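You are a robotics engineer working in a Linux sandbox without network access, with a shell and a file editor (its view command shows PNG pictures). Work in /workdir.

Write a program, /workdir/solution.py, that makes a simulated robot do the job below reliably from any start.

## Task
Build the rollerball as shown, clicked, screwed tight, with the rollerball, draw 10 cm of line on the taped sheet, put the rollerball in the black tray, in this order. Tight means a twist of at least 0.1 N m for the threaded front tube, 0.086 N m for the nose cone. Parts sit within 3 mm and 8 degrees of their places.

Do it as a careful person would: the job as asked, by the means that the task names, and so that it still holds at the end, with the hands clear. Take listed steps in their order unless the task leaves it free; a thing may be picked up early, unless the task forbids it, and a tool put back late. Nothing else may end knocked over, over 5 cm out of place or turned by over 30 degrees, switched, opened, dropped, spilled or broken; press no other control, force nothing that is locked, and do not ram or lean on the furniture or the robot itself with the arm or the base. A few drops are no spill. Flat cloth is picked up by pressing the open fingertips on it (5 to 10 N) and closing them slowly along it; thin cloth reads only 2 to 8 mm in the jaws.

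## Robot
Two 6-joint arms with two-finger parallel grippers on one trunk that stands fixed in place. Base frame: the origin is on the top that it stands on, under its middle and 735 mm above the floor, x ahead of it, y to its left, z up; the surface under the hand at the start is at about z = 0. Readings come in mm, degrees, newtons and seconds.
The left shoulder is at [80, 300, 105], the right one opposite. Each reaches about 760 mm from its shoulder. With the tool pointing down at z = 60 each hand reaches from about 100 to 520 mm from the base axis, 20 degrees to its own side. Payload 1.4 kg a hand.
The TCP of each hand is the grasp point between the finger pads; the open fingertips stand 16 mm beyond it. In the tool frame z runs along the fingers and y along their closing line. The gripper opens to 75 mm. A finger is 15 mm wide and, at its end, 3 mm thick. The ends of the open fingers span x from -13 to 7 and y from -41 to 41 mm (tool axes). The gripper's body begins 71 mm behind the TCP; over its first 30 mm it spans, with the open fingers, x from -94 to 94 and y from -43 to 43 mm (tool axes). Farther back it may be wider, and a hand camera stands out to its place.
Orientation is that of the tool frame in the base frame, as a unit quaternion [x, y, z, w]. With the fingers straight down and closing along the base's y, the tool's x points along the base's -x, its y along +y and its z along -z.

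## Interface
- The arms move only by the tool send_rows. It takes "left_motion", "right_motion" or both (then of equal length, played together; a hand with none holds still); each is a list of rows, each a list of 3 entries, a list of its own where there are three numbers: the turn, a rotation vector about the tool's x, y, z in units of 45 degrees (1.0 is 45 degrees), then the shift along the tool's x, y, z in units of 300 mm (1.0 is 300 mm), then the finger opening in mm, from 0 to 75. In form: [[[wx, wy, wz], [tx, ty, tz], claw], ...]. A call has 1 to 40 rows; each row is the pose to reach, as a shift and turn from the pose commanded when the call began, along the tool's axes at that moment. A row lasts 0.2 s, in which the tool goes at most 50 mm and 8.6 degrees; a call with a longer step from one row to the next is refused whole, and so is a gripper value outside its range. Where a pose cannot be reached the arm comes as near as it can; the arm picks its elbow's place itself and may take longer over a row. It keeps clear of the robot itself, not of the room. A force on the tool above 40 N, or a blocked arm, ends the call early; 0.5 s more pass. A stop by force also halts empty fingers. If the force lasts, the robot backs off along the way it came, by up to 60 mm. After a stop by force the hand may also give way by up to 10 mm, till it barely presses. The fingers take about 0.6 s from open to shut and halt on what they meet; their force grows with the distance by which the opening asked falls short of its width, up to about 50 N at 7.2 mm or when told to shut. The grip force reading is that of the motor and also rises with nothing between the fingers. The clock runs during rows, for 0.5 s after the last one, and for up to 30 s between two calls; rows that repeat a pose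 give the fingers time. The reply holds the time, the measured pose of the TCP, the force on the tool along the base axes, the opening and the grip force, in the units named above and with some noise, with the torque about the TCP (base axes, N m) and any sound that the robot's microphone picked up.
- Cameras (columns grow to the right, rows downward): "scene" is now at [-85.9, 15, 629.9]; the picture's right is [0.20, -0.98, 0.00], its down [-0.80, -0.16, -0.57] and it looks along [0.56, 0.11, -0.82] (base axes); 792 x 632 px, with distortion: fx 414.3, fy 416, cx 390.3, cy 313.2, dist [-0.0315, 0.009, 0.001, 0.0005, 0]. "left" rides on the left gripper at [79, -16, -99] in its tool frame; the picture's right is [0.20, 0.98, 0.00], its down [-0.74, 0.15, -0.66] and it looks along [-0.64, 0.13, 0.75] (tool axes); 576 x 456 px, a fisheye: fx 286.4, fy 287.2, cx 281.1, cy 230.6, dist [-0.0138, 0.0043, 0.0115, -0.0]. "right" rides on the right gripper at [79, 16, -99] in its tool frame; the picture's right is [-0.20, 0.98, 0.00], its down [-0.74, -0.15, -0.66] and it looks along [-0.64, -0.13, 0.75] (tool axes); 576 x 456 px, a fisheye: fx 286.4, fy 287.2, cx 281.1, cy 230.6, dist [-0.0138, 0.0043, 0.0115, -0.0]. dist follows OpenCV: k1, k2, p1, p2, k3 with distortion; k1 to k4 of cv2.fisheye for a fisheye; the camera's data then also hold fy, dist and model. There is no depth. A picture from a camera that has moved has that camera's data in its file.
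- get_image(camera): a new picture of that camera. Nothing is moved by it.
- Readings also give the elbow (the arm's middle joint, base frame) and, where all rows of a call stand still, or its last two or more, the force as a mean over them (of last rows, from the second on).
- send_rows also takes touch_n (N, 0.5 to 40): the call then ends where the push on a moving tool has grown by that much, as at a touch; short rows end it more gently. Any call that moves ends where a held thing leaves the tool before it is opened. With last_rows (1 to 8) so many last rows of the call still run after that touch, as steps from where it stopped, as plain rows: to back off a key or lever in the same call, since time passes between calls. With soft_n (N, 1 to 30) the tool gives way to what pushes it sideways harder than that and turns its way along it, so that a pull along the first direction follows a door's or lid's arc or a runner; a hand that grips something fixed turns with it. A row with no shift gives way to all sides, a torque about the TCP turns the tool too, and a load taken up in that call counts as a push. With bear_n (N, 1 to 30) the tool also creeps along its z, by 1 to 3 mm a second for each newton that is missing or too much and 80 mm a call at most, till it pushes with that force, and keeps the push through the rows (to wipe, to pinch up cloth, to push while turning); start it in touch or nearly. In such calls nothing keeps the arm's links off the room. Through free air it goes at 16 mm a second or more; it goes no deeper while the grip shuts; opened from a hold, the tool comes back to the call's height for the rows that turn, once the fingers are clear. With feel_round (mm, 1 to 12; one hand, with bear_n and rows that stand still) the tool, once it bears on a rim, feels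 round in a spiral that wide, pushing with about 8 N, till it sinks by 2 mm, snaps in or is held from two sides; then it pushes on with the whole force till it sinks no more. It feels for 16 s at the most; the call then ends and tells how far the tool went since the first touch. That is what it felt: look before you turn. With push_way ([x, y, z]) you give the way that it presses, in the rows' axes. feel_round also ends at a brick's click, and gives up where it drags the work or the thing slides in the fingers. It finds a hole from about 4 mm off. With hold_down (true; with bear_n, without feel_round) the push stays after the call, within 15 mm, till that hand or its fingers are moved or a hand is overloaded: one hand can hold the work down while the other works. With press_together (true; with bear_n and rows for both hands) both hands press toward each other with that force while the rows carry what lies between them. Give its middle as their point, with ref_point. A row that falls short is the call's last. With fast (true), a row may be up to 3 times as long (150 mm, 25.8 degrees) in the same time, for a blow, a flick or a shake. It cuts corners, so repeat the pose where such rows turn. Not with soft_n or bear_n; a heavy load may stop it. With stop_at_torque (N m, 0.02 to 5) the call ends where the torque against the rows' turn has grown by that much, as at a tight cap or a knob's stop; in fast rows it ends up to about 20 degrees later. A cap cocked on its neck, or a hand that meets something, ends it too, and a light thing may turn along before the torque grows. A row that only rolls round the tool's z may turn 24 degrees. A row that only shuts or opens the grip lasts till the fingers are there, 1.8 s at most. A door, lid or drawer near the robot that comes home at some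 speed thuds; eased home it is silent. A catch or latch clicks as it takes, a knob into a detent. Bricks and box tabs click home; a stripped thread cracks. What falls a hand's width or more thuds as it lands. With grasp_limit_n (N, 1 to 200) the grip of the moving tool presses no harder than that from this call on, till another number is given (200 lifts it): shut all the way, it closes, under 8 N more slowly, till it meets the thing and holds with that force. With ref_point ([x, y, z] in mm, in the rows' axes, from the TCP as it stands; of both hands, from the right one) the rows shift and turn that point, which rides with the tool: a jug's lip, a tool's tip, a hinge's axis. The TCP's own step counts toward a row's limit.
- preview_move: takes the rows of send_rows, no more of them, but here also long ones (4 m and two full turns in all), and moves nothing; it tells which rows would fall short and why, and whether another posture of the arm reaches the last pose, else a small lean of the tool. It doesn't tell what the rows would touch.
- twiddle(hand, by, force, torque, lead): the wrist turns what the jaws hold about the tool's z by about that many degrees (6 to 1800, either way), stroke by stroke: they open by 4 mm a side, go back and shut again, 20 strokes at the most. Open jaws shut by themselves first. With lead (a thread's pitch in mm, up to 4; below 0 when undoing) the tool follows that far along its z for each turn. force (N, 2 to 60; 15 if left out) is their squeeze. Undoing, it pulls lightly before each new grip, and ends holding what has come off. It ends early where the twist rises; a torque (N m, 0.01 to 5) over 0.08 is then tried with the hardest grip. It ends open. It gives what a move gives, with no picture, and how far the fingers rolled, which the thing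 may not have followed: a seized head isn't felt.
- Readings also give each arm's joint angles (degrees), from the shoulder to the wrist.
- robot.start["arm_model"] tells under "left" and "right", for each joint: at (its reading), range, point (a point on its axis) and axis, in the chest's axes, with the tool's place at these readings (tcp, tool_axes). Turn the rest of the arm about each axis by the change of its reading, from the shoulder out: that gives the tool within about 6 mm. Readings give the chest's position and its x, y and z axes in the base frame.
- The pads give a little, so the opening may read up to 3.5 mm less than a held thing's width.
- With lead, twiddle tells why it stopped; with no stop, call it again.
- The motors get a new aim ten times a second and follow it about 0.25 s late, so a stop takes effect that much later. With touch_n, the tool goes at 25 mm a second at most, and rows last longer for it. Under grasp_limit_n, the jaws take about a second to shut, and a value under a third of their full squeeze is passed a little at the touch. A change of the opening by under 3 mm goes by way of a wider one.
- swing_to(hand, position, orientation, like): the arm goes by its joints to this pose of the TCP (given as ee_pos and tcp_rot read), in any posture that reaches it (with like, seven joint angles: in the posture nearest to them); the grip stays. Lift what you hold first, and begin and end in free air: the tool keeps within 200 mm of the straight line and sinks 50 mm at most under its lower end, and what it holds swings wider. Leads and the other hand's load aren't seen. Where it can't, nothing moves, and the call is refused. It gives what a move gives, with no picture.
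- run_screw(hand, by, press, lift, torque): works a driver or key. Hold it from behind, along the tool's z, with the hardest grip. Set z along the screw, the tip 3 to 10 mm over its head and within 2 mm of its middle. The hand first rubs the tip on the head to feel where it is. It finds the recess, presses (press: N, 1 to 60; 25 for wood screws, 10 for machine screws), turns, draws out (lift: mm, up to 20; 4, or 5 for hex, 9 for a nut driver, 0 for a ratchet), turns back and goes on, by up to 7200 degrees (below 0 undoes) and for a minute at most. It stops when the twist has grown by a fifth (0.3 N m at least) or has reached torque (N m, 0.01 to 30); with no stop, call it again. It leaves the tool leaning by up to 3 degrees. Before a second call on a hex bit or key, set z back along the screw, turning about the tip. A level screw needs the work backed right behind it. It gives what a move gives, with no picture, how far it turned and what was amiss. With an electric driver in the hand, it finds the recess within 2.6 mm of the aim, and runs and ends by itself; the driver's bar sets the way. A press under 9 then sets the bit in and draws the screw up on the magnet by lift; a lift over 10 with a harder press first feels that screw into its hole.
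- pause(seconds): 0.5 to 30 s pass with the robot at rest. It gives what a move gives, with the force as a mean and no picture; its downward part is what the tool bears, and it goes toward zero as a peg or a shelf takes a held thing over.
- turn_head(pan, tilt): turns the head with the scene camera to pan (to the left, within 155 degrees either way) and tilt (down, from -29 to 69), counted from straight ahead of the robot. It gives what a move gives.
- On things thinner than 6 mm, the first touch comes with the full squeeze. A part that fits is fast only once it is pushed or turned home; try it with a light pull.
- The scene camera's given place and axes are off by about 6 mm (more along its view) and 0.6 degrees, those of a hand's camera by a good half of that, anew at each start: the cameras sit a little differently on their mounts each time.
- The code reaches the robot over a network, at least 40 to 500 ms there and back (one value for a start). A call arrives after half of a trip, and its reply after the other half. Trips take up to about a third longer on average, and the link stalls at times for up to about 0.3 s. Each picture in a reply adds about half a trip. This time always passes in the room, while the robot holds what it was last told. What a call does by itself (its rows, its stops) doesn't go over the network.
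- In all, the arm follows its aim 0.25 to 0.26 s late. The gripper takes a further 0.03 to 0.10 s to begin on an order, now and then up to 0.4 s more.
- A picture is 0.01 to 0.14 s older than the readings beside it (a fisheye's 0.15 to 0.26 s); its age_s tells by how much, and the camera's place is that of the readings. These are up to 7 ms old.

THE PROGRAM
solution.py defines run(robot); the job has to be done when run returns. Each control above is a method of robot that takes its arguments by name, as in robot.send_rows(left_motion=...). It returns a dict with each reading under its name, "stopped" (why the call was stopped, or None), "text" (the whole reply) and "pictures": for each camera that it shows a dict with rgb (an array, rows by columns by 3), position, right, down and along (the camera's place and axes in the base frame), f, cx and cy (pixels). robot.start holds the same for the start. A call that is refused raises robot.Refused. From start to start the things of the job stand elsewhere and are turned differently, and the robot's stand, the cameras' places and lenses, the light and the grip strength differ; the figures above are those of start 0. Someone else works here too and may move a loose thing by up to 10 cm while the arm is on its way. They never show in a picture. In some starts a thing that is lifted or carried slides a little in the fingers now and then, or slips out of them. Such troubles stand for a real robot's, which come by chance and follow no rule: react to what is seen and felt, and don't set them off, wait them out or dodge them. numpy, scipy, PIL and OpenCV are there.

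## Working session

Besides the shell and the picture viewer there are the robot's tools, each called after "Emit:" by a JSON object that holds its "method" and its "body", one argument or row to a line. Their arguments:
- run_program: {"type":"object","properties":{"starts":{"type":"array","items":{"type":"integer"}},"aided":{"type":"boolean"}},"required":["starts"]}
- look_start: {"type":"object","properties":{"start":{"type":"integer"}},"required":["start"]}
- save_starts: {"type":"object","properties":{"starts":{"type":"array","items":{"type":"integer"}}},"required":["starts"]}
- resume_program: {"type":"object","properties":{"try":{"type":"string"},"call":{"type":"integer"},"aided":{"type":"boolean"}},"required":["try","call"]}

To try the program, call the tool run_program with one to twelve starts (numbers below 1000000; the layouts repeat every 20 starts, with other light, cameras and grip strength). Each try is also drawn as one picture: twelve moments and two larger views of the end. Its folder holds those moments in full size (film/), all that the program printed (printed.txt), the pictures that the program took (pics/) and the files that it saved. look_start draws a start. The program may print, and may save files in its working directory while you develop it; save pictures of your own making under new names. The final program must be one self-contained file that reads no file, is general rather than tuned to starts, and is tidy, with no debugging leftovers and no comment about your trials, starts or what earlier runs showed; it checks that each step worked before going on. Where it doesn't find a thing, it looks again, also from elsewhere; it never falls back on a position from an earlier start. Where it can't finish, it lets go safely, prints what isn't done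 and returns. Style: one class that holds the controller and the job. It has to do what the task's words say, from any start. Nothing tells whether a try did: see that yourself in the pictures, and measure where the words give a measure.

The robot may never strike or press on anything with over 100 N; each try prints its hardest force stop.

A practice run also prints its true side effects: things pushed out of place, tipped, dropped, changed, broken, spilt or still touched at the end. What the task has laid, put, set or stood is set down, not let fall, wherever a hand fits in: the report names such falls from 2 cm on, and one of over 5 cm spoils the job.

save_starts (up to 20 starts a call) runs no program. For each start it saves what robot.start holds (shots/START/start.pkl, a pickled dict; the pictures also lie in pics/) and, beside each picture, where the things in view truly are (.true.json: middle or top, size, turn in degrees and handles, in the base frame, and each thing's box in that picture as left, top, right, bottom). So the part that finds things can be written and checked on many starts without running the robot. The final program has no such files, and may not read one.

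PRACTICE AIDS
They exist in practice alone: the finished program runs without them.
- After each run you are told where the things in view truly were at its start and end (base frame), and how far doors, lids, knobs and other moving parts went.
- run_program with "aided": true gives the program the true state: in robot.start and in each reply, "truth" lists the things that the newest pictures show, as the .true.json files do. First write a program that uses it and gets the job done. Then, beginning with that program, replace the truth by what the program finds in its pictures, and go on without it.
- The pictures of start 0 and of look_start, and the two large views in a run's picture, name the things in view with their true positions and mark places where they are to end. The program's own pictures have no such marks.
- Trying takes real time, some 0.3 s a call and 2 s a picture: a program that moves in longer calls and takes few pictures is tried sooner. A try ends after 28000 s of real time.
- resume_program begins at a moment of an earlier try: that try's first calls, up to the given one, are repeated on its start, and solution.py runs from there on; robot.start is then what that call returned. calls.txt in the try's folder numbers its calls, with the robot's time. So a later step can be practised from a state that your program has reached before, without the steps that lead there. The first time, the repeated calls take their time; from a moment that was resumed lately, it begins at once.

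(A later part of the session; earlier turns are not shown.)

```bash
cd /workdir/dev; wc -l src/*.py; cat mk.sh; cat src/00_head.py src/10_geom.py src/20_solids.py src/25_things.py
```

```text
   18 src/00_head.py
  125 src/10_geom.py
  121 src/20_solids.py
   77 src/25_things.py
  162 src/30_vision.py
   61 src/35_search.py
  401 src/40_job.py
  499 src/42_parts.py
  103 src/44_pen.py
   59 src/49_run.py
 1626 total
#!/bin/bash
# dev build: sources + hooks (+ extra files)
cd /workdir/dev; cat src/*.py hook.py "$@" > /workdir/solution.py
"""Build the rollerball, draw a line with it and lay it in the tray, all with the left hand.

Lengths are in mm, angles in degrees, poses are 4 x 4 matrices. Things are found by fitting the
edges of simple solids to the pictures. The same fit calibrates the arm and its camera.
"""
from functools import partial
from itertools import cycle, islice, product
from types import SimpleNamespace as Record

import cv2
import numpy as np
from scipy.ndimage import map_coordinates
from scipy.spatial.transform import Rotation

UP = np.array([0.0, 0.0, 1.0])
JOINTS = [0, 1, 3, 4, 5, 6]  # the readings that belong to real joints


# ---------------------------------------------------------------- poses and the arm

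def turn(x=0.0, y=0.0, z=0.0):
    """The rotation matrix of a rotation vector."""
    return cv2.Rodrigues(np.radians([x, y, z]))[0]


def angles(rotation):
    """The rotation vector of a rotation matrix or a pose."""
    return Rotation.from_matrix(rotation[:3, :3]).as_rotvec(degrees=True)


def pose(place=(0, 0, 0), rotation=None):
    result = np.eye(4)
    result[:3, 3] = place
    if rotation is not None:
        result[:3, :3] = rotation
    return result


def nudge(change):
    """The pose of three shifts and a rotation vector."""
    return pose(change[:3], turn(*change[3:]))


def inverse(frame):
    return pose(-frame[:3, :3].T @ frame[:3, 3], frame[:3, :3].T)


def carry(frame, points):
    return np.asarray(points, float) @ frame[:3, :3].T + frame[:3, 3]


def shifted(frame, shift):
    return pose(shift) @ frame


def turned(frame, rotation, point):
    """A pose after a rotation about a point."""
    return pose(point - rotation @ point, rotation) @ frame


def length(vectors):
    return np.linalg.norm(vectors, axis=-1)


def unit(vectors):
    return vectors / np.maximum(length(vectors)[..., None], 1e-9)


def around(reach, step):
    """Steps from nought out to a reach either way."""
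    return sorted(range(-(reach // step) * step, reach + 1, step), key=abs)


def heading(vector):
    return np.degrees(np.arctan2(vector[1], vector[0]))


def wrapped(angle):
    return (angle + 180) % 360 - 180


def stands(frame):
    return frame[2, 2] > 0.7


def bearing(frame):
    """The heading of a lying thing's axis, or of a standing thing's x."""
    return heading(frame[:3, 0] if stands(frame) else frame[:3, 2])


def glide(start, goal, stride, swing):
    """The poses that lead straight to a goal in steps no longer than a stride and a swing."""
    shift, rotation = goal[:3, 3] - start[:3, 3], angles(goal @ inverse(start))
    count = int(max(length(shift) / stride, length(rotation) / swing)) + 1
    return [pose(start[:3, 3] + k * shift, turn(*k * rotation) @ start[:3, :3]) for k in np.arange(1, count + 1) / count]


def pointing(yaw, tilt):
    """The tool pointing down, tilted towards the heading yaw, with the closing line level."""
    return turn(z=yaw) @ turn(y=-tilt) @ np.diag([-1.0, 1.0, -1.0])


def arm_of(start):
    model, chest = start['arm_model']['left'], np.array(start['chest position'])
    tool = Rotation.from_matrix(np.array(model['tool_axes']).T).as_matrix()
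    return Record(zero=np.array(model['at'])[JOINTS], limits=np.array(model['range'])[JOINTS],
                  points=np.array(model['point'])[JOINTS] + chest,
                  axes=unit(np.array(model['axis'])[JOINTS]), tool=pose(model['tcp'] + chest, tool))


def forward(arm, joints):
    """The tool's pose at these joint angles, and each joint's axis and a point on it."""
    frame, axes, points = np.eye(4), [], []
    for axis, point, angle in zip(arm.axes, arm.points, joints - arm.zero):
        axes.append(frame[:3, :3] @ axis)
        points.append(carry(frame, point))
        rotation = turn(*axis * angle)
        frame = frame @ pose(point - rotation @ point, rotation)
    return frame @ arm.tool, np.array(axes), np.array(points)


def joints_for(arm, goal, joints, margin=0.0):
    """The joint angles nearest to a goal pose from a first guess, and what is left to go."""
    for _ in range(60):
        tool, axes, points = forward(arm, joints)
        left = np.r_[goal[:3, 3] - tool[:3, 3], 150 * np.radians(angles(goal @ inverse(tool)))]
        if length(left) < 0.005:
            break
        slope = np.vstack([np.cross(axes, tool[:3, 3] - points).T, 150 * axes.T])
        step = np.degrees(np.linalg.solve(slope.T @ slope + 4 * np.eye(6), slope.T @ left))
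        step *= min(1.0, 25 / np.abs(step).max())
        joints = np.clip(joints + step, arm.limits[:, 0] + margin, arm.limits[:, 1] - margin)
    return joints, length(left)


def reading_error(arm, joints, offsets, sag):
    """What takes the tool's pose as read to its true pose: joint offsets and sag under its weight."""
    tool, axes, points = forward(arm, joints)
    weight = tool[:3, 3] - 110 * tool[:3, 2]
    lever = (np.cross(weight - points[1:4], -UP) * axes[1:4]).sum(1) / 100
    return forward(arm, joints + offsets + np.r_[0, sag * lever, 0, 0])[0] @ inverse(tool)


# ---------------------------------------------------------------- solids
# A solid has edges(eye): points on its edges as seen from there, with their directions;
# distance(points): about how far points lie outside it; and a bounding sphere (middle, reach).

def segment(a, b, step=1.5):
    a, b = np.asarray(a, float), np.asarray(b, float)
    count = max(1, int(length(b - a) / step))
    along = (np.arange(count)[:, None] + 0.5) / count
    return np.hstack([a + along * (b - a), np.tile(unit(b - a), (count, 1))])


def circle(z, radius, step=1.5):
    angle = np.linspace(0, 2 * np.pi, max(10, int(2 * np.pi * radius / step)), endpoint=False)
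    cos, sin = np.cos(angle), np.sin(angle)
    return np.stack([radius * cos, radius * sin, z + 0 * cos, -sin, cos, 0 * cos], 1)


def lathe(outside, bore=0.0, rims=None, step=1.5):
    """A turned part. outside: (height, radius) from the bottom up; rims: the circles that show."""
    heights, radii = np.array(outside, float).T
    if rims is None:
        rims = list(outside) + ([(heights[-1], bore)] if bore else [])

    def edges(eye):
        found = [circle(z, radius, step) for z, radius in rims]
        for (z0, r0), (z1, r1) in zip(outside, outside[1:]):
            if z1 - z0 < 2:
                continue
            cosine = (r0 + (r1 - r0) * (eye[2] - z0) / (z1 - z0)) / max(length(eye[:2]), 1e-6)
            for side in (-1, 1) if abs(cosine) < 1 else ():
                angle = np.arctan2(eye[1], eye[0]) + side * np.arccos(cosine)
                out = np.array([np.cos(angle), np.sin(angle), 0])
                found.append(segment(r0 * out + z0 * UP, r1 * out + z1 * UP, step))
        return np.vstack(found)

    def distance(points):
        z, radius = points[..., 2], np.hypot(points[..., 0], points[..., 1])
        return np.maximum.reduce([heights[0] - z, z - heights[-1],
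                                  radius - np.interp(z, heights, radii), (bore or -1) - radius])

    return Record(edges=edges, distance=distance, middle=UP * (heights[0] + heights[-1]) / 2,
                  reach=np.hypot(np.ptp(heights) / 2, radii.max()))


def prism(corners, low, high, step=1.5, inset=0.0, upright=False, foot=False, wall=np.inf):
    """An upright prism over a convex, anticlockwise outline; hollow if it has a wall's thickness.

    Its top edges show, less an inset at the corners; if asked, its upright and foot edges too.
    """
    corners = np.c_[corners, np.zeros(len(corners))]
    sides = unit(np.roll(corners, -1, 0) - corners)
    normals = np.cross(sides, UP)
    found = [segment(a + inset * side + z * UP, b - inset * side + z * UP, step)
             for a, b, side in zip(corners, np.roll(corners, -1, 0), sides) for z in (high, low)[:1 + foot]]
    if upright:
        found += [segment(a + low * UP, a + high * UP, step) for a in corners]

    def distance(points):
        beside = (points @ normals.T - (corners * normals).sum(1)).max(-1)
        return np.maximum.reduce([low - points[..., 2], points[..., 2] - high, beside, -beside - wall])

    middle = corners.mean(0)
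    return Record(edges=lambda eye: np.vstack(found), distance=distance, middle=middle + UP * (low + high) / 2,
                  reach=np.hypot((high - low) / 2, length(corners - middle).max()))


def rectangle(size):
    return np.array([(1, 1), (-1, 1), (-1, -1), (1, -1)]) * np.array(size) / 2


def joined(*pieces):
    """One solid of several, each given with its shift."""
    pieces = [(solid, np.array(shift, float)) for solid, shift in pieces]
    middles = np.array([solid.middle + shift for solid, shift in pieces])
    middle = (middles.min(0) + middles.max(0)) / 2
    return Record(
        edges=lambda eye: np.vstack([solid.edges(eye - shift) + np.r_[shift, 0, 0, 0] for solid, shift in pieces]),
        distance=lambda points: np.min([solid.distance(points - shift) for solid, shift in pieces], 0),
        middle=middle, reach=max(length(m - middle) + solid.reach for m, (solid, _) in zip(middles, pieces)))


def finger_width(z):
    """Where a finger's front edge is, along the tool's x, and how thick the finger is there."""
    return np.interp(z, (-66, -33, 2, 16), (-90, -50, -17.5, -4.4)), np.interp(z, (-55.7, -11.5, 15), (25.9, 7.35, 2.8))


def fingers(gap):
    """The fingers at an opening, and the gripper's body, in the tool's frame."""
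    back = np.array([(6.5, 2.8, 15.0), (6.75, 7.35, -11.5), (6.6, 25.9, -55.7)])
    front = np.array([(-4.4, 0.0, 16.0), (-17.5, 0.2, 2.3), (-50.0, 2.5, -33.2)])

    def edges(eye):
        found = []
        for side in (-1, 1):
            for line in (back, front) if side * eye[1] < gap / 2 - 6 else (back,):
                line = (line + [0, gap / 2, 0]) * [1, side, 1]
                found += [segment(a + (b - a) / 8, b - (b - a) / 8, 2) for a, b in zip(line, line[1:])]
            found.append(segment((7, side * (gap / 2 + 0.6), 14.7), (7, side * (gap / 2 + 1.2), 14.7), 0.19))
        return np.vstack(found)

    def distance(points):
        x, out, z = points[..., 0], np.abs(points[..., 1]) - gap / 2, points[..., 2]
        edge, thickness = finger_width(z)
        return np.minimum(np.maximum.reduce([z - 15.5, x - 6.6, edge - x, -out, out - thickness]),
                          np.maximum.reduce([z + 62, x - 28, -94 - x, out - 30]))

    return Record(edges=edges, distance=distance, middle=np.array([-20, 0, -40.0]), reach=100.0)


def hand_balls(gap):
    """Balls (x, y, z, radius) that cover the fingers, the gripper and its camera with room to spare."""
    balls = [(x, y, -86, 20) for x in (-79, -50, -20, 5) for y in (-28, 0, 28)]
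    balls += [(79, -16, -99, 23), (45, -8, -95, 18), (-43, 0, -135, 40)]
    for z in (15, 10, 4, -4, -14, -25, -36, -47, -58, -68):
        edge, thickness = finger_width(z)
        radius = min(1 + (15 - z) / 5, 5)
        balls += [(x, side * (gap / 2 + out), z, radius) for side in (-1, 1)
                  for x in np.linspace(edge, 6.5, int(3 - edge / 8)) for out in (0, thickness + (5 - radius) * 0.6)]
    return np.array(balls)


# ---------------------------------------------------------------- the things of the job

SHEET_SIZE, BOARD_SIZE, TRAY_SIZE = (176, 125, 0.1), (170, 95, 26), (243, 53, 12)
SHEET = prism(rectangle(SHEET_SIZE[:2]), 0, SHEET_SIZE[2], step=3, inset=22)
BOARD = prism(rectangle(BOARD_SIZE[:2]), 0, BOARD_SIZE[2], step=3, inset=3, upright=True, foot=True)
TRAY = prism(rectangle(TRAY_SIZE[:2]), 0, TRAY_SIZE[2], step=3, inset=12, wall=3)
SCREW_HEAD = lathe([(6.7, 3.85), (8.05, 3.85)], rims=[(8.05, 3.85)])
HOLDER = joined((prism(rectangle((48.5, 74.5)), 0, 6.7, step=2, inset=1), (0, 0, 0)),
                (lathe([(6.7, 20.75), (33.1, 20.75)], step=2), (0, 0, 0)),
                (SCREW_HEAD, (0, 30, 0)), (SCREW_HEAD, (0, -30, 0)))
HEXAGON = [10.39 * turn(z=angle)[:2, 0] for angle in range(0, 360, 60)]
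BARREL = joined((prism(HEXAGON, 0, 75, upright=True, foot=True), (0, 0, 0)),
                (lathe([(75, 7.2), (91, 7.2)], 5.55, rims=[(91, 7.2), (91, 5.55)], step=1), (0, 0, 0)))
BARREL_FOOT, BARREL_LENGTH, PEN_LENGTH = 8, 91, 155


def part(name, colour, outside, bore, place, peg, grip, tilt, mouth, seat, stop=None, turns=0, rims=None, rest=90, faint=0):
    """A part of the pen.

    colour: its tones beside the table's; faint: how much less its edges show; rest: its tilt when it lies.
    place: where it stands, in the board's frame; peg: the radius of the peg there.
    grip: how far up it the fingertips hold it; tilt: the hand's tilt to it that reaches over the pen.
    Heights along the pen: its lower end meets the rim that it must pass at mouth, is let go at stop
    and ends at seat. The threads have a lead of 1 mm.
    """
    heights, radii = np.array(outside, float).T
    skin = [circle(z, np.interp(z, heights, radii)) for z in np.linspace(0.2, 0.75, 4) * heights[-1]]
    skin += [circle(heights[-1], (radii[-1] + bore) / 2, 0.5)] * bool(bore)
    return Record(name=name, colour=colour, solid=lathe(outside, bore, rims, step=1), skin=np.vstack(skin),
                  side=np.c_[radii, 0 * radii, heights], height=heights[-1], radius=radii.max(), rest=rest, faint=faint, place=place,
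                  peg=peg, grip=grip, tilt=tilt, mouth=mouth, stop=stop or seat + turns, seat=seat, turns=turns)


GREEN = (-0.7, -0.19, 0.49)
PARTS = [
    part('ink refill', (-0.1, 0.1, 0), [(0, 2.3), (9, 2.3), (9.01, 3), (100, 3), (104, 1.2), (124, 1.2), (125, 0.4)], 0,
         (-66, 26, 5), peg=0, grip=76, tilt=15, mouth=91, seat=30, rims=[(0, 2.3), (9.01, 3)], faint=0.1),
    part('brass weight', (-0.1, 0.7, 0.15), [(0, 4.8), (20, 4.8)], 3.2,
         (66, -26, 26), peg=2.7, grip=15, tilt=13, mouth=155, seat=70, stop=82),
    part('red band', (-0.55, 0.96, -0.38), [(0, 10.3), (6, 10.3)], 7.5,
         (-66, -26, 26), peg=6.8, grip=3.5, tilt=10, mouth=91, seat=75),
    part('threaded front tube', GREEN, [(0, 10.3), (12, 10.3), (13.5, 5.1), (51, 5.1)], 3.4,
         (-22, 26, 26), peg=6.5, grip=5.5, tilt=12, mouth=155, seat=81, turns=4, rest=97),
    part('black grip sleeve', (-0.8, 0, 0), [(0, 9.5), (26, 9.5)], 5.5,
         (22, 26, 26), peg=4.8, grip=12, tilt=12, mouth=132, seat=94),
    part('white ring', (0.35, 0.1, 0), [(0, 8.8), (5, 8.8)], 5.5,
         (-22, -26, 26), peg=4.8, grip=3.3, tilt=10, mouth=132, seat=120),
    part('nose cone', (-0.35, 0.2, -0.03), [(0, 8.8), (8, 8.8), (25, 2.7)], 1.3,
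         (22, -26, 26), peg=4.5, grip=4.5, tilt=12, mouth=155, seat=124.5, turns=4.5,
         rims=[(0, 8.8), (25, 2.7), (25, 1.3)], rest=106, faint=0.11),
]
REFILL = PARTS[0]
PLUG = 9  # the length of the refill's black end
PEGS = joined(*((lathe([(0, part.peg), (10, part.peg)]), part.place) for part in PARTS if part.peg))
PEN = Record(name='rollerball', colour=GREEN, skin=np.vstack([circle(z, 10.4) for z in range(10, 75, 10)]),
             solid=joined((BARREL, (0, 0, 0)), *((part.solid, part.seat * UP) for part in PARTS)),
             side=np.array([(9.7, 0, 0)]), height=PEN_LENGTH, radius=10.4, rest=90, faint=0, grip=54)

WALL = 334  # how far the arm may go from the holder, along its plate, towards the side wall
LEAFLET = 262  # likewise ahead of the holder, towards the foot of the leaflet, which leans back
TIPS = np.array([0.5, 0, 14])  # where the fingertips hold a standing part, in the tool's frame
PADS = np.array([0, 0, 8.0])  # where the pads hold the pen or a lying part
WRIST = np.array([-43, 0, -166.0])  # where the wrist's axes meet
HEADROOM = 178  # the height at which the hand passes over the standing pen
TRIES = 7  # how often a step is tried
STROKE = 122  # the length that is drawn
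LINE = 106  # how much of it must show
TIGHT = 0.21  # the twist, as read with the wrist's friction in it, that is safely tight for both threads
JOINT_SLACK = 0.2  # by how much a joint may be off its calibration
CALIBRATION = {'offsets': (np.zeros(6), (0.01, 2, 2, 2.5, 2.5, 2.5)), 'sag': (np.full(3, 0.2), 0.3),
               'mount': (np.zeros(6), (4, 4, 4, 0.3, 0.3, 0.3))}
CALIBRATION_VIEWS = [  # over what, how far short of it, how high, yaw and tilt of the tool, opening
    ('sheet', 20, 150, 0, 5, 75), ('sheet', 20, 110, -75, 0, 50), ('sheet', 0, 110, -90, -25, 25),
    ('sheet', 20, 130, 70, 0, 25), ('holder', 70, 160, 30, 30, 50), ('holder', 0, 160, 70, 0, 75),
    ('holder', 0, 160, -70, 0, 20), ('holder', 0, 160, 0, 0, 35), ('holder', 0, 200, 0, 12, 20)]
```

```bash
cd /workdir/dev; cat src/30_vision.py src/35_search.py; cat hook.py
```

```text
# ---------------------------------------------------------------- pictures

def to_pixels(lens, points):
    """Where points in the camera's frame show in its picture."""
    k, x, y, z = lens['dist'], points[..., 0], points[..., 1], points[..., 2]
    if lens['model'] == 'fisheye':
        off = np.maximum(np.hypot(x, y), 1e-9)
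        angle = np.arctan2(off, z)
        a2 = angle * angle
        scale = angle * (1 + a2 * (k[0] + a2 * (k[1] + a2 * (k[2] + a2 * k[3])))) / off
        u, v = x * scale, y * scale
    else:
        a, b = x / np.maximum(z, 1), y / np.maximum(z, 1)
        r2 = np.minimum(a * a + b * b, 3)
        scale = 1 + r2 * (k[0] + r2 * (k[1] + r2 * k[4]))
        u = a * scale + 2 * k[2] * a * b + k[3] * (r2 + 2 * a * a)
        v = b * scale + 2 * k[3] * a * b + k[2] * (r2 + 2 * b * b)
    return np.stack([lens['f'] * u + lens['cx'], lens['fy'] * v + lens['cy']], -1)


def to_rays(lens, pixels):
    """The directions of a fisheye's pixels in the camera's frame."""
    k = lens['dist']
    flat = (np.asarray(pixels, float) - [lens['cx'], lens['cy']]) / [lens['f'], lens['fy']]
    angle = off = length(flat)
    for _ in range(6):
        a2 = angle * angle
        angle = off / (1 + a2 * (k[0] + a2 * (k[1] + a2 * (k[2] + a2 * k[3]))))
    return np.concatenate([unit(flat) * np.sin(angle)[..., None], np.cos(angle)[..., None]], -1)


def camera_of(picture):
    axes = np.array([picture['right'], picture['down'], picture['along']]).T
    return pose(picture['position'], Rotation.from_matrix(axes).as_matrix())


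def sample(image, pixels):
    """An image's values between its pixels."""
    where = [pixels[..., 1], pixels[..., 0]]
    if image.ndim == 2:
        return map_coordinates(image, where, order=1, mode='nearest')
    return np.stack([map_coordinates(plane, where, order=1, mode='nearest') for plane in np.moveaxis(image, 2, 0)], -1)


def in_picture(shot, pixels):
    """Which pixels lie well within a shot and within the round rim of its lens."""
    lens, size = shot.lens, np.array(shot.image.shape[1::-1])
    return ((pixels > 3) & (pixels < size - 4)).all(-1) & (length(pixels - (lens['cx'], lens['cy'])) < 1.04 * lens['f'])


def edge_maps(image):
    """For eight directions, how clearly each pixel lies on an edge across that direction (0 to 1)."""
    smooth = cv2.GaussianBlur(255 * (image / 255) ** 0.7, (0, 0), 0.7)
    dx, dy = cv2.Sobel(smooth, -1, 1, 0, scale=0.125), cv2.Sobel(smooth, -1, 0, 1, scale=0.125)
    slopes = np.array([length(dx * np.cos(a) + dy * np.sin(a)) for a in np.arange(8) * np.pi / 8])
    clear = np.maximum(slopes - np.roll(slopes, 4, 0), 0)
    return (clear / (clear + 9)).astype(np.float32)


def hidden(points, solid, frame, margin):
    """Which points in the camera's frame lie behind a solid."""
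    rays, distance = unit(points), length(points)
    middle = carry(frame, solid.middle)
    near = length(np.cross(rays, middle)) < solid.reach + margin + 1
    depths = (rays[near] @ middle)[:, None] + np.arange(-solid.reach, solid.reach, 1.0)
    inside = solid.distance(carry(inverse(frame), rays[near, None] * depths[..., None])) < margin
    result = np.zeros(len(points), bool)
    result[near] = (inside & (depths < distance[near, None] - 0.7) & (depths > 20)).any(1)
    return result


def project(shot, edges, frame):
    """Those edges that fall within a shot, with their pixels and normals. frame takes them to the camera's frame."""
    pixels = to_pixels(shot.lens, carry(frame, edges[:, :3]))
    along = unit(to_pixels(shot.lens, carry(frame, edges[:, :3] + 0.1 * edges[:, 3:])) - pixels)
    kept = in_picture(shot, pixels)
    return Record(edges=edges[kept], points=edges[kept, :3], pixels=pixels[kept], normals=along[kept, ::-1] * [1, -1])


def outline(shot, solid, frame, blockers=(), edges=None):
    """A solid's edges, or other lines on it, as far as they show past blockers (solid, frame, margin)."""
    edges = project(shot, solid.edges(inverse(frame)[:3, 3]) if edges is None else edges, frame).edges
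    for blocker in ((solid, frame, -0.25), *blockers):
        edges = edges[~hidden(carry(frame, edges[:, :3]), *blocker)]
    return project(shot, edges, frame)


def match_scores(shot, line, radius):
    """How well an outline fits the shot's edges at each whole shift of up to radius pixels."""
    if shot.maps is None:
        shot.maps = np.pad(edge_maps(shot.image), ((0, 0), (80, 80), (80, 80)))
    bins = np.round(np.arctan2(line.normals[:, 1], line.normals[:, 0]) * 8 / np.pi).astype(int) % 8
    u, v = np.round(line.pixels.T).astype(int) + 80 - radius
    windows = np.lib.stride_tricks.sliding_window_view(shot.maps, (2 * radius + 1,) * 2, (1, 2))
    return windows[bins, v, u].sum(0) / max(len(bins), 1)


def match(shot, line, radius):
    """The best shift of an outline, with a slight preference for small ones, and its score."""
    scores = match_scores(shot, line, radius)
    steps = np.arange(-radius, radius + 1)
    weighted = scores * (1 - 0.12 * (steps[:, None] ** 2 + steps ** 2) / radius ** 2)
    v, u = np.unravel_index(weighted.argmax(), scores.shape)
    return np.array([u - radius, v - radius]), float(scores[v, u])


def trace(image, line, reach, shift=(0, 0), least=10):
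    """The edge points found across an outline, within reach pixels of it."""
    steps = np.arange(-reach - 1.5, reach + 1.51, 0.5)
    start = line.pixels + shift
    across = start[:, None] + line.normals[:, None] * steps[:, None]
    along = (line.normals[:, ::-1] * [1, -1])[:, None]
    values = sum(sample(image, across + k * along) for k in (-1, 0, 1)) / 3
    slope = length(values[:, 4:] - values[:, :-4])
    steps, rows = steps[2:-2], np.arange(len(start))
    peak = np.clip((slope * np.exp(-0.7 * (steps / reach) ** 2)).argmax(1), 1, len(steps) - 2)
    for _ in range(2):
        peak = np.clip(peak + np.argmax([slope[rows, peak + k] for k in (-1, 0, 1)], 0) - 1, 1, len(steps) - 2)
    before, top, after = (slope[rows, peak + k] for k in (-1, 0, 1))
    offset = steps[peak] + 0.25 * (before - after) / np.minimum(before - 2 * top + after, -1e-6)
    good = (top > least) & (top >= before) & (top >= after)
    return Record(points=line.points[good], normals=line.normals[good],
                  pixels=(start + line.normals * offset[:, None])[good])


def misfit(lens, found, frame):
    return ((to_pixels(lens, carry(frame, found.points)) - found.pixels) * found.normals).sum(1)


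def adjust(values, priors, shots, frames_of, tolerance, rounds=3):
    """Change named values so that the solids' edges come to lie on the edges found in shots.

    priors maps the names to be changed to (mean, spread). frames_of(shot, names, values) gives
    the solids' poses in a shot's camera.
    """
    spans, size = {}, 0
    for name, (mean, _) in priors.items():
        spans[name] = np.arange(size, size + len(mean))
        size += len(mean)
    means = np.concatenate([mean for mean, _ in priors.values()])
    weights = np.concatenate([np.broadcast_to(spread, len(mean)) for mean, spread in priors.values()]) ** -2.0

    def misfits(shot, trial):
        frames = frames_of(shot, shot.found, trial)
        return np.concatenate([misfit(shot.lens, found, frames[name]) for name, found in shot.found.items()])

    for _ in range(rounds):
        now = np.concatenate([values[name] for name in priors])
        normal, pull = np.diag(weights), weights * (now - means)
        for shot in shots:
            names = [name for name in (shot.name, *shot.found, *CALIBRATION) if name in priors]
            left = misfits(shot, values)
            slope = np.array([(misfits(shot, {**values, name: values[name] + step}) - left) * 1000
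                              for name in names for step in np.eye(len(values[name])) / 1000])
            trust = slope / (1 + (left / tolerance) ** 2) / max(tolerance, 0.7) ** 2
            which = np.concatenate([spans[name] for name in names])
            normal[np.ix_(which, which)] += trust @ slope.T
            pull[which] += trust @ left
        now = now - np.linalg.solve(normal, pull)
        values.update({name: now[span] for name, span in spans.items()})


def best_rectangle(feature, shown, allowed, size, step):
    """The rectangle, with its middle in an allowed cell, in which a feature stands out most on all sides.

    Tells by how much it stands out, its cell and its heading.
    """
    best, side = (0.0, np.zeros(2), 0.0), int(length(np.array(shown.shape)))
    planes = np.stack([feature * shown, shown], -1).astype(np.float32)
    rows, columns = (int(extent / step / 2) for extent in size[:2])
    for yaw in range(0, 180, 3):
        warp = cv2.getRotationMatrix2D((shown.shape[1] / 2, shown.shape[0] / 2), -yaw, 1)
        warp[:, 2] += (side - np.array(shown.shape[::-1])) / 2
        upright = cv2.warpAffine(planes, warp, (side, side))
        contrasts = []
        for axis, half, strip in ((0, rows, (2 * columns - 1, 5)), (1, columns, (5, 2 * rows - 1))):
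            total, cover = np.moveaxis(cv2.blur(upright, strip), -1, 0)
            mean = np.where(cover > 0.3, total / np.maximum(cover, 0.3), np.nan)
            contrasts += [np.roll(mean, way * (half - 3), axis) - np.roll(mean, way * (half + 3), axis)
                          for way in (-1, 1)]
        contrasts = np.nan_to_num(contrasts, nan=0.05)
        score = (contrasts.mean(0) + contrasts.min(0)) / 2 * cv2.warpAffine(allowed.astype(np.uint8), warp, (side, side))
        if score.max() > best[0]:
            row, column = np.unravel_index(score.argmax(), score.shape)
            best = score.max(), (cv2.invertAffineTransform(warp) @ [column, row, 1])[::-1], yaw
    return best


def tones(colours, table):
    """How bright, how red and how green colours are beside the table's, as logarithms."""
    red, green, blue = np.moveaxis(np.log((colours + 8) / (table + 8)), -1, 0)
    return Record(light=(red + green + blue) / 3, warm=red - blue, green=green - (red + blue) / 2)


def strangeness(tone, thing):
    """How far tones are from a thing's colour, in usual spreads."""
    return length((np.stack([tone.light, tone.warm, tone.green], -1) - thing.colour) / (0.5, 0.3, 0.12))


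def clutter(shot, pixels):
    """How full of edges a shot is just around some pixels (0 to 1)."""
    hull = cv2.convexHull(np.round(pixels).astype(np.int32) + 80)
    ring = np.zeros(shot.maps.shape[1:], np.uint8)
    cv2.polylines(ring, [hull], True, 1, 22)
    cv2.polylines(ring, [hull], True, 0, 8)
    cv2.fillConvexPoly(ring, hull, 0)
    return shot.maps[:, ring > 0].max(0).mean()


def patches(tone, shown, thing):
    """The masks of patches of a thing's colour that stand out from their surroundings, and of thin bright streaks."""
    planes = np.clip(128 + np.dstack([60 * tone.light, 80 * tone.warm, 160 * tone.green]), 0, 255).astype(np.uint8)
    planes[~shown] = np.median(planes[shown], 0)
    if thing is REFILL:
        odd = cv2.morphologyEx(planes[..., 0], cv2.MORPH_TOPHAT, np.ones((5, 5))) > 12
    else:
        odd = length(cv2.GaussianBlur(planes.astype(np.float32), (0, 0), 0.8) - cv2.medianBlur(planes, 41)) > 13
        odd &= strangeness(tone, thing) < 2.2
    odd = cv2.morphologyEx((odd & shown).astype(np.uint8), cv2.MORPH_CLOSE, np.ones((3, 3)))
    count, labels, stats, _ = cv2.connectedComponentsWithStats(odd)
    return [labels == k for k in range(1, count) if stats[k, 4] > 18]




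# ================= dev hooks
import pickle, sys, os, time, traceback
np.set_printoptions(precision=2, suppress=True, linewidth=200)
class Tap:
    def __init__(s, r): s.r=r; s.log=[('start',{},r.start)]; s.start=r.start; s.Refused=r.Refused; s.truth={t['name']:t for t in r.start.get('truth',[])}
    def __getattr__(s, name):
        def f(**kw):
            rep=getattr(s.r,name)(**kw); s.log.append((name,kw,rep))
            if name=='get_image': s.truth.update({t['name']:t for t in rep.get('truth',[])})
            return rep
        return f
def overlay(job, shot, names, tag):
    im=(255*(shot.image[...,::-1]/255)**0.75).astype(np.uint8); k=2
    im=cv2.resize(im,None,fx=k,fy=k,interpolation=cv2.INTER_CUBIC)
    for n in names:
        for u in job.outline(shot,n).pixels:
            x,y=np.int32(((u+.5)*k-.5).round()); im[y,x]=(255,0,255) if n not in ('sheet','holder','rollerball','board','tray','fingers') else (0,0,255) if n!='rollerball' else (0,255,255)
    im=np.ascontiguousarray(im[::-1,::-1]); cv2.putText(im,tag,(300,900),0,0.6,(0,255,255),1)
    job.nfit=getattr(job,'nfit',0)+1; cv2.imwrite(f'fit_{job.nfit:03d}.jpg',im,[1,92])
class Dev(Job):
    def fit(self, shots, names, *a, **kw):
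        r=Job.fit(self,shots,names,*a,**kw)
        if len(shots)==1:
            tag=' '.join(f'{n.split()[-1]} {v:.2f}' for n,v in r.items()); overlay(self,shots[-1],names,tag)
            if min(r.values())<0.4: print(f'  fit{self.nfit} c{len(self.robot.log)-1}',tag,'slack',self.slack)
        return r
    def recover(self,thing):
        print('NOTE recover',thing.name,'c',len(self.robot.log)-1,'fit',self.nfit,'held' if self.load else '')
        Job.recover(self,thing)
        t=self.robot.truth.get({'brass weight':'brass balance weight'}.get(thing.name,thing.name)); f=self.frame(thing.name)
        print('NOTE  ->',carry(f,thing.height/2*UP).round(),'S' if stands(f) else round(bearing(f)),t and (t['centre'],t['tilt'],t['yaw']))
    def watch(self,thing,others=()):
        s=Job.watch(self,thing,others)
        print('  held',thing.name[-5:],'c',len(self.robot.log)-1,'fit',self.nfit,self.local(thing.name)[:3,3].round(1),round(self.pitch(thing),1),self.gap,(self.on_pen(thing)-thing.stop*UP).round(1) if others else '')
        return s
    def confirm(self,shots,thing,frames,*a):
        sc=[np.mean([self.likeness(s,thing,f) for s in shots]) for f in frames if shots]
        print('  confirm',thing.name[-5:],'c',len(self.robot.log)-1,len(shots),[(*frames[k][:3,3].round().tolist(),'S' if stands(frames[k]) else round(bearing(frames[k])),round(float(sc[k]),2)) for k in np.argsort(sc)[::-1][:3]])
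        return Job.confirm(self,shots,thing,frames,*a)
    def inked(self,*a): r=Job.inked(self,*a); print('line',r); return r
    def align_tray(self,shot,*a):
        r=Job.align_tray(self,shot,*a); print('  tray',self.frame('tray')[:3,3],round(heading(self.frame('tray')[:3,0]),1),round(match(shot,self.outline(shot,'tray'),2)[1],2)); return r
    def screw(self,part):
        n=len(self.robot.log); Job.screw(self,part); print('  tight',len(self.robot.log)-n,[e[2]['left_moment'][2] for e in self.robot.log[-7:]])
def run(robot):
    tap=Tap(robot); job=Dev(tap)
    t0=time.time(); out=sys.stdout; sys.stdout=open('out.txt','w') if type(robot).__name__!='R' else out
    try: MAIN(job)
    except Exception as e: print('GAVE UP c',len(tap.log),repr(e),[(f.name,f.lineno) for f in traceback.extract_tb(e.__traceback__)][-4:],'gap',job.gap)
    finally:
        print('calls',len(tap.log),'pics',sum(e[0]=='get_image' for e in tap.log),'t',job.reply['time'],'cpu',round(time.process_time()),'real',round(time.time()-t0))
        if sys.stdout is not out:
            sys.stdout.close(); sys.stdout=out; print(*[l[:200] for l in open('out.txt').read().split('\n') if l.startswith(('GAVE','calls','line','NOTE','Trouble','Not done','The job'))],sep='\n')
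        if type(robot).__name__!='R': pickle.dump(tap.log,open('log.pkl','wb'))
MAIN=lambda job: job.run()
```

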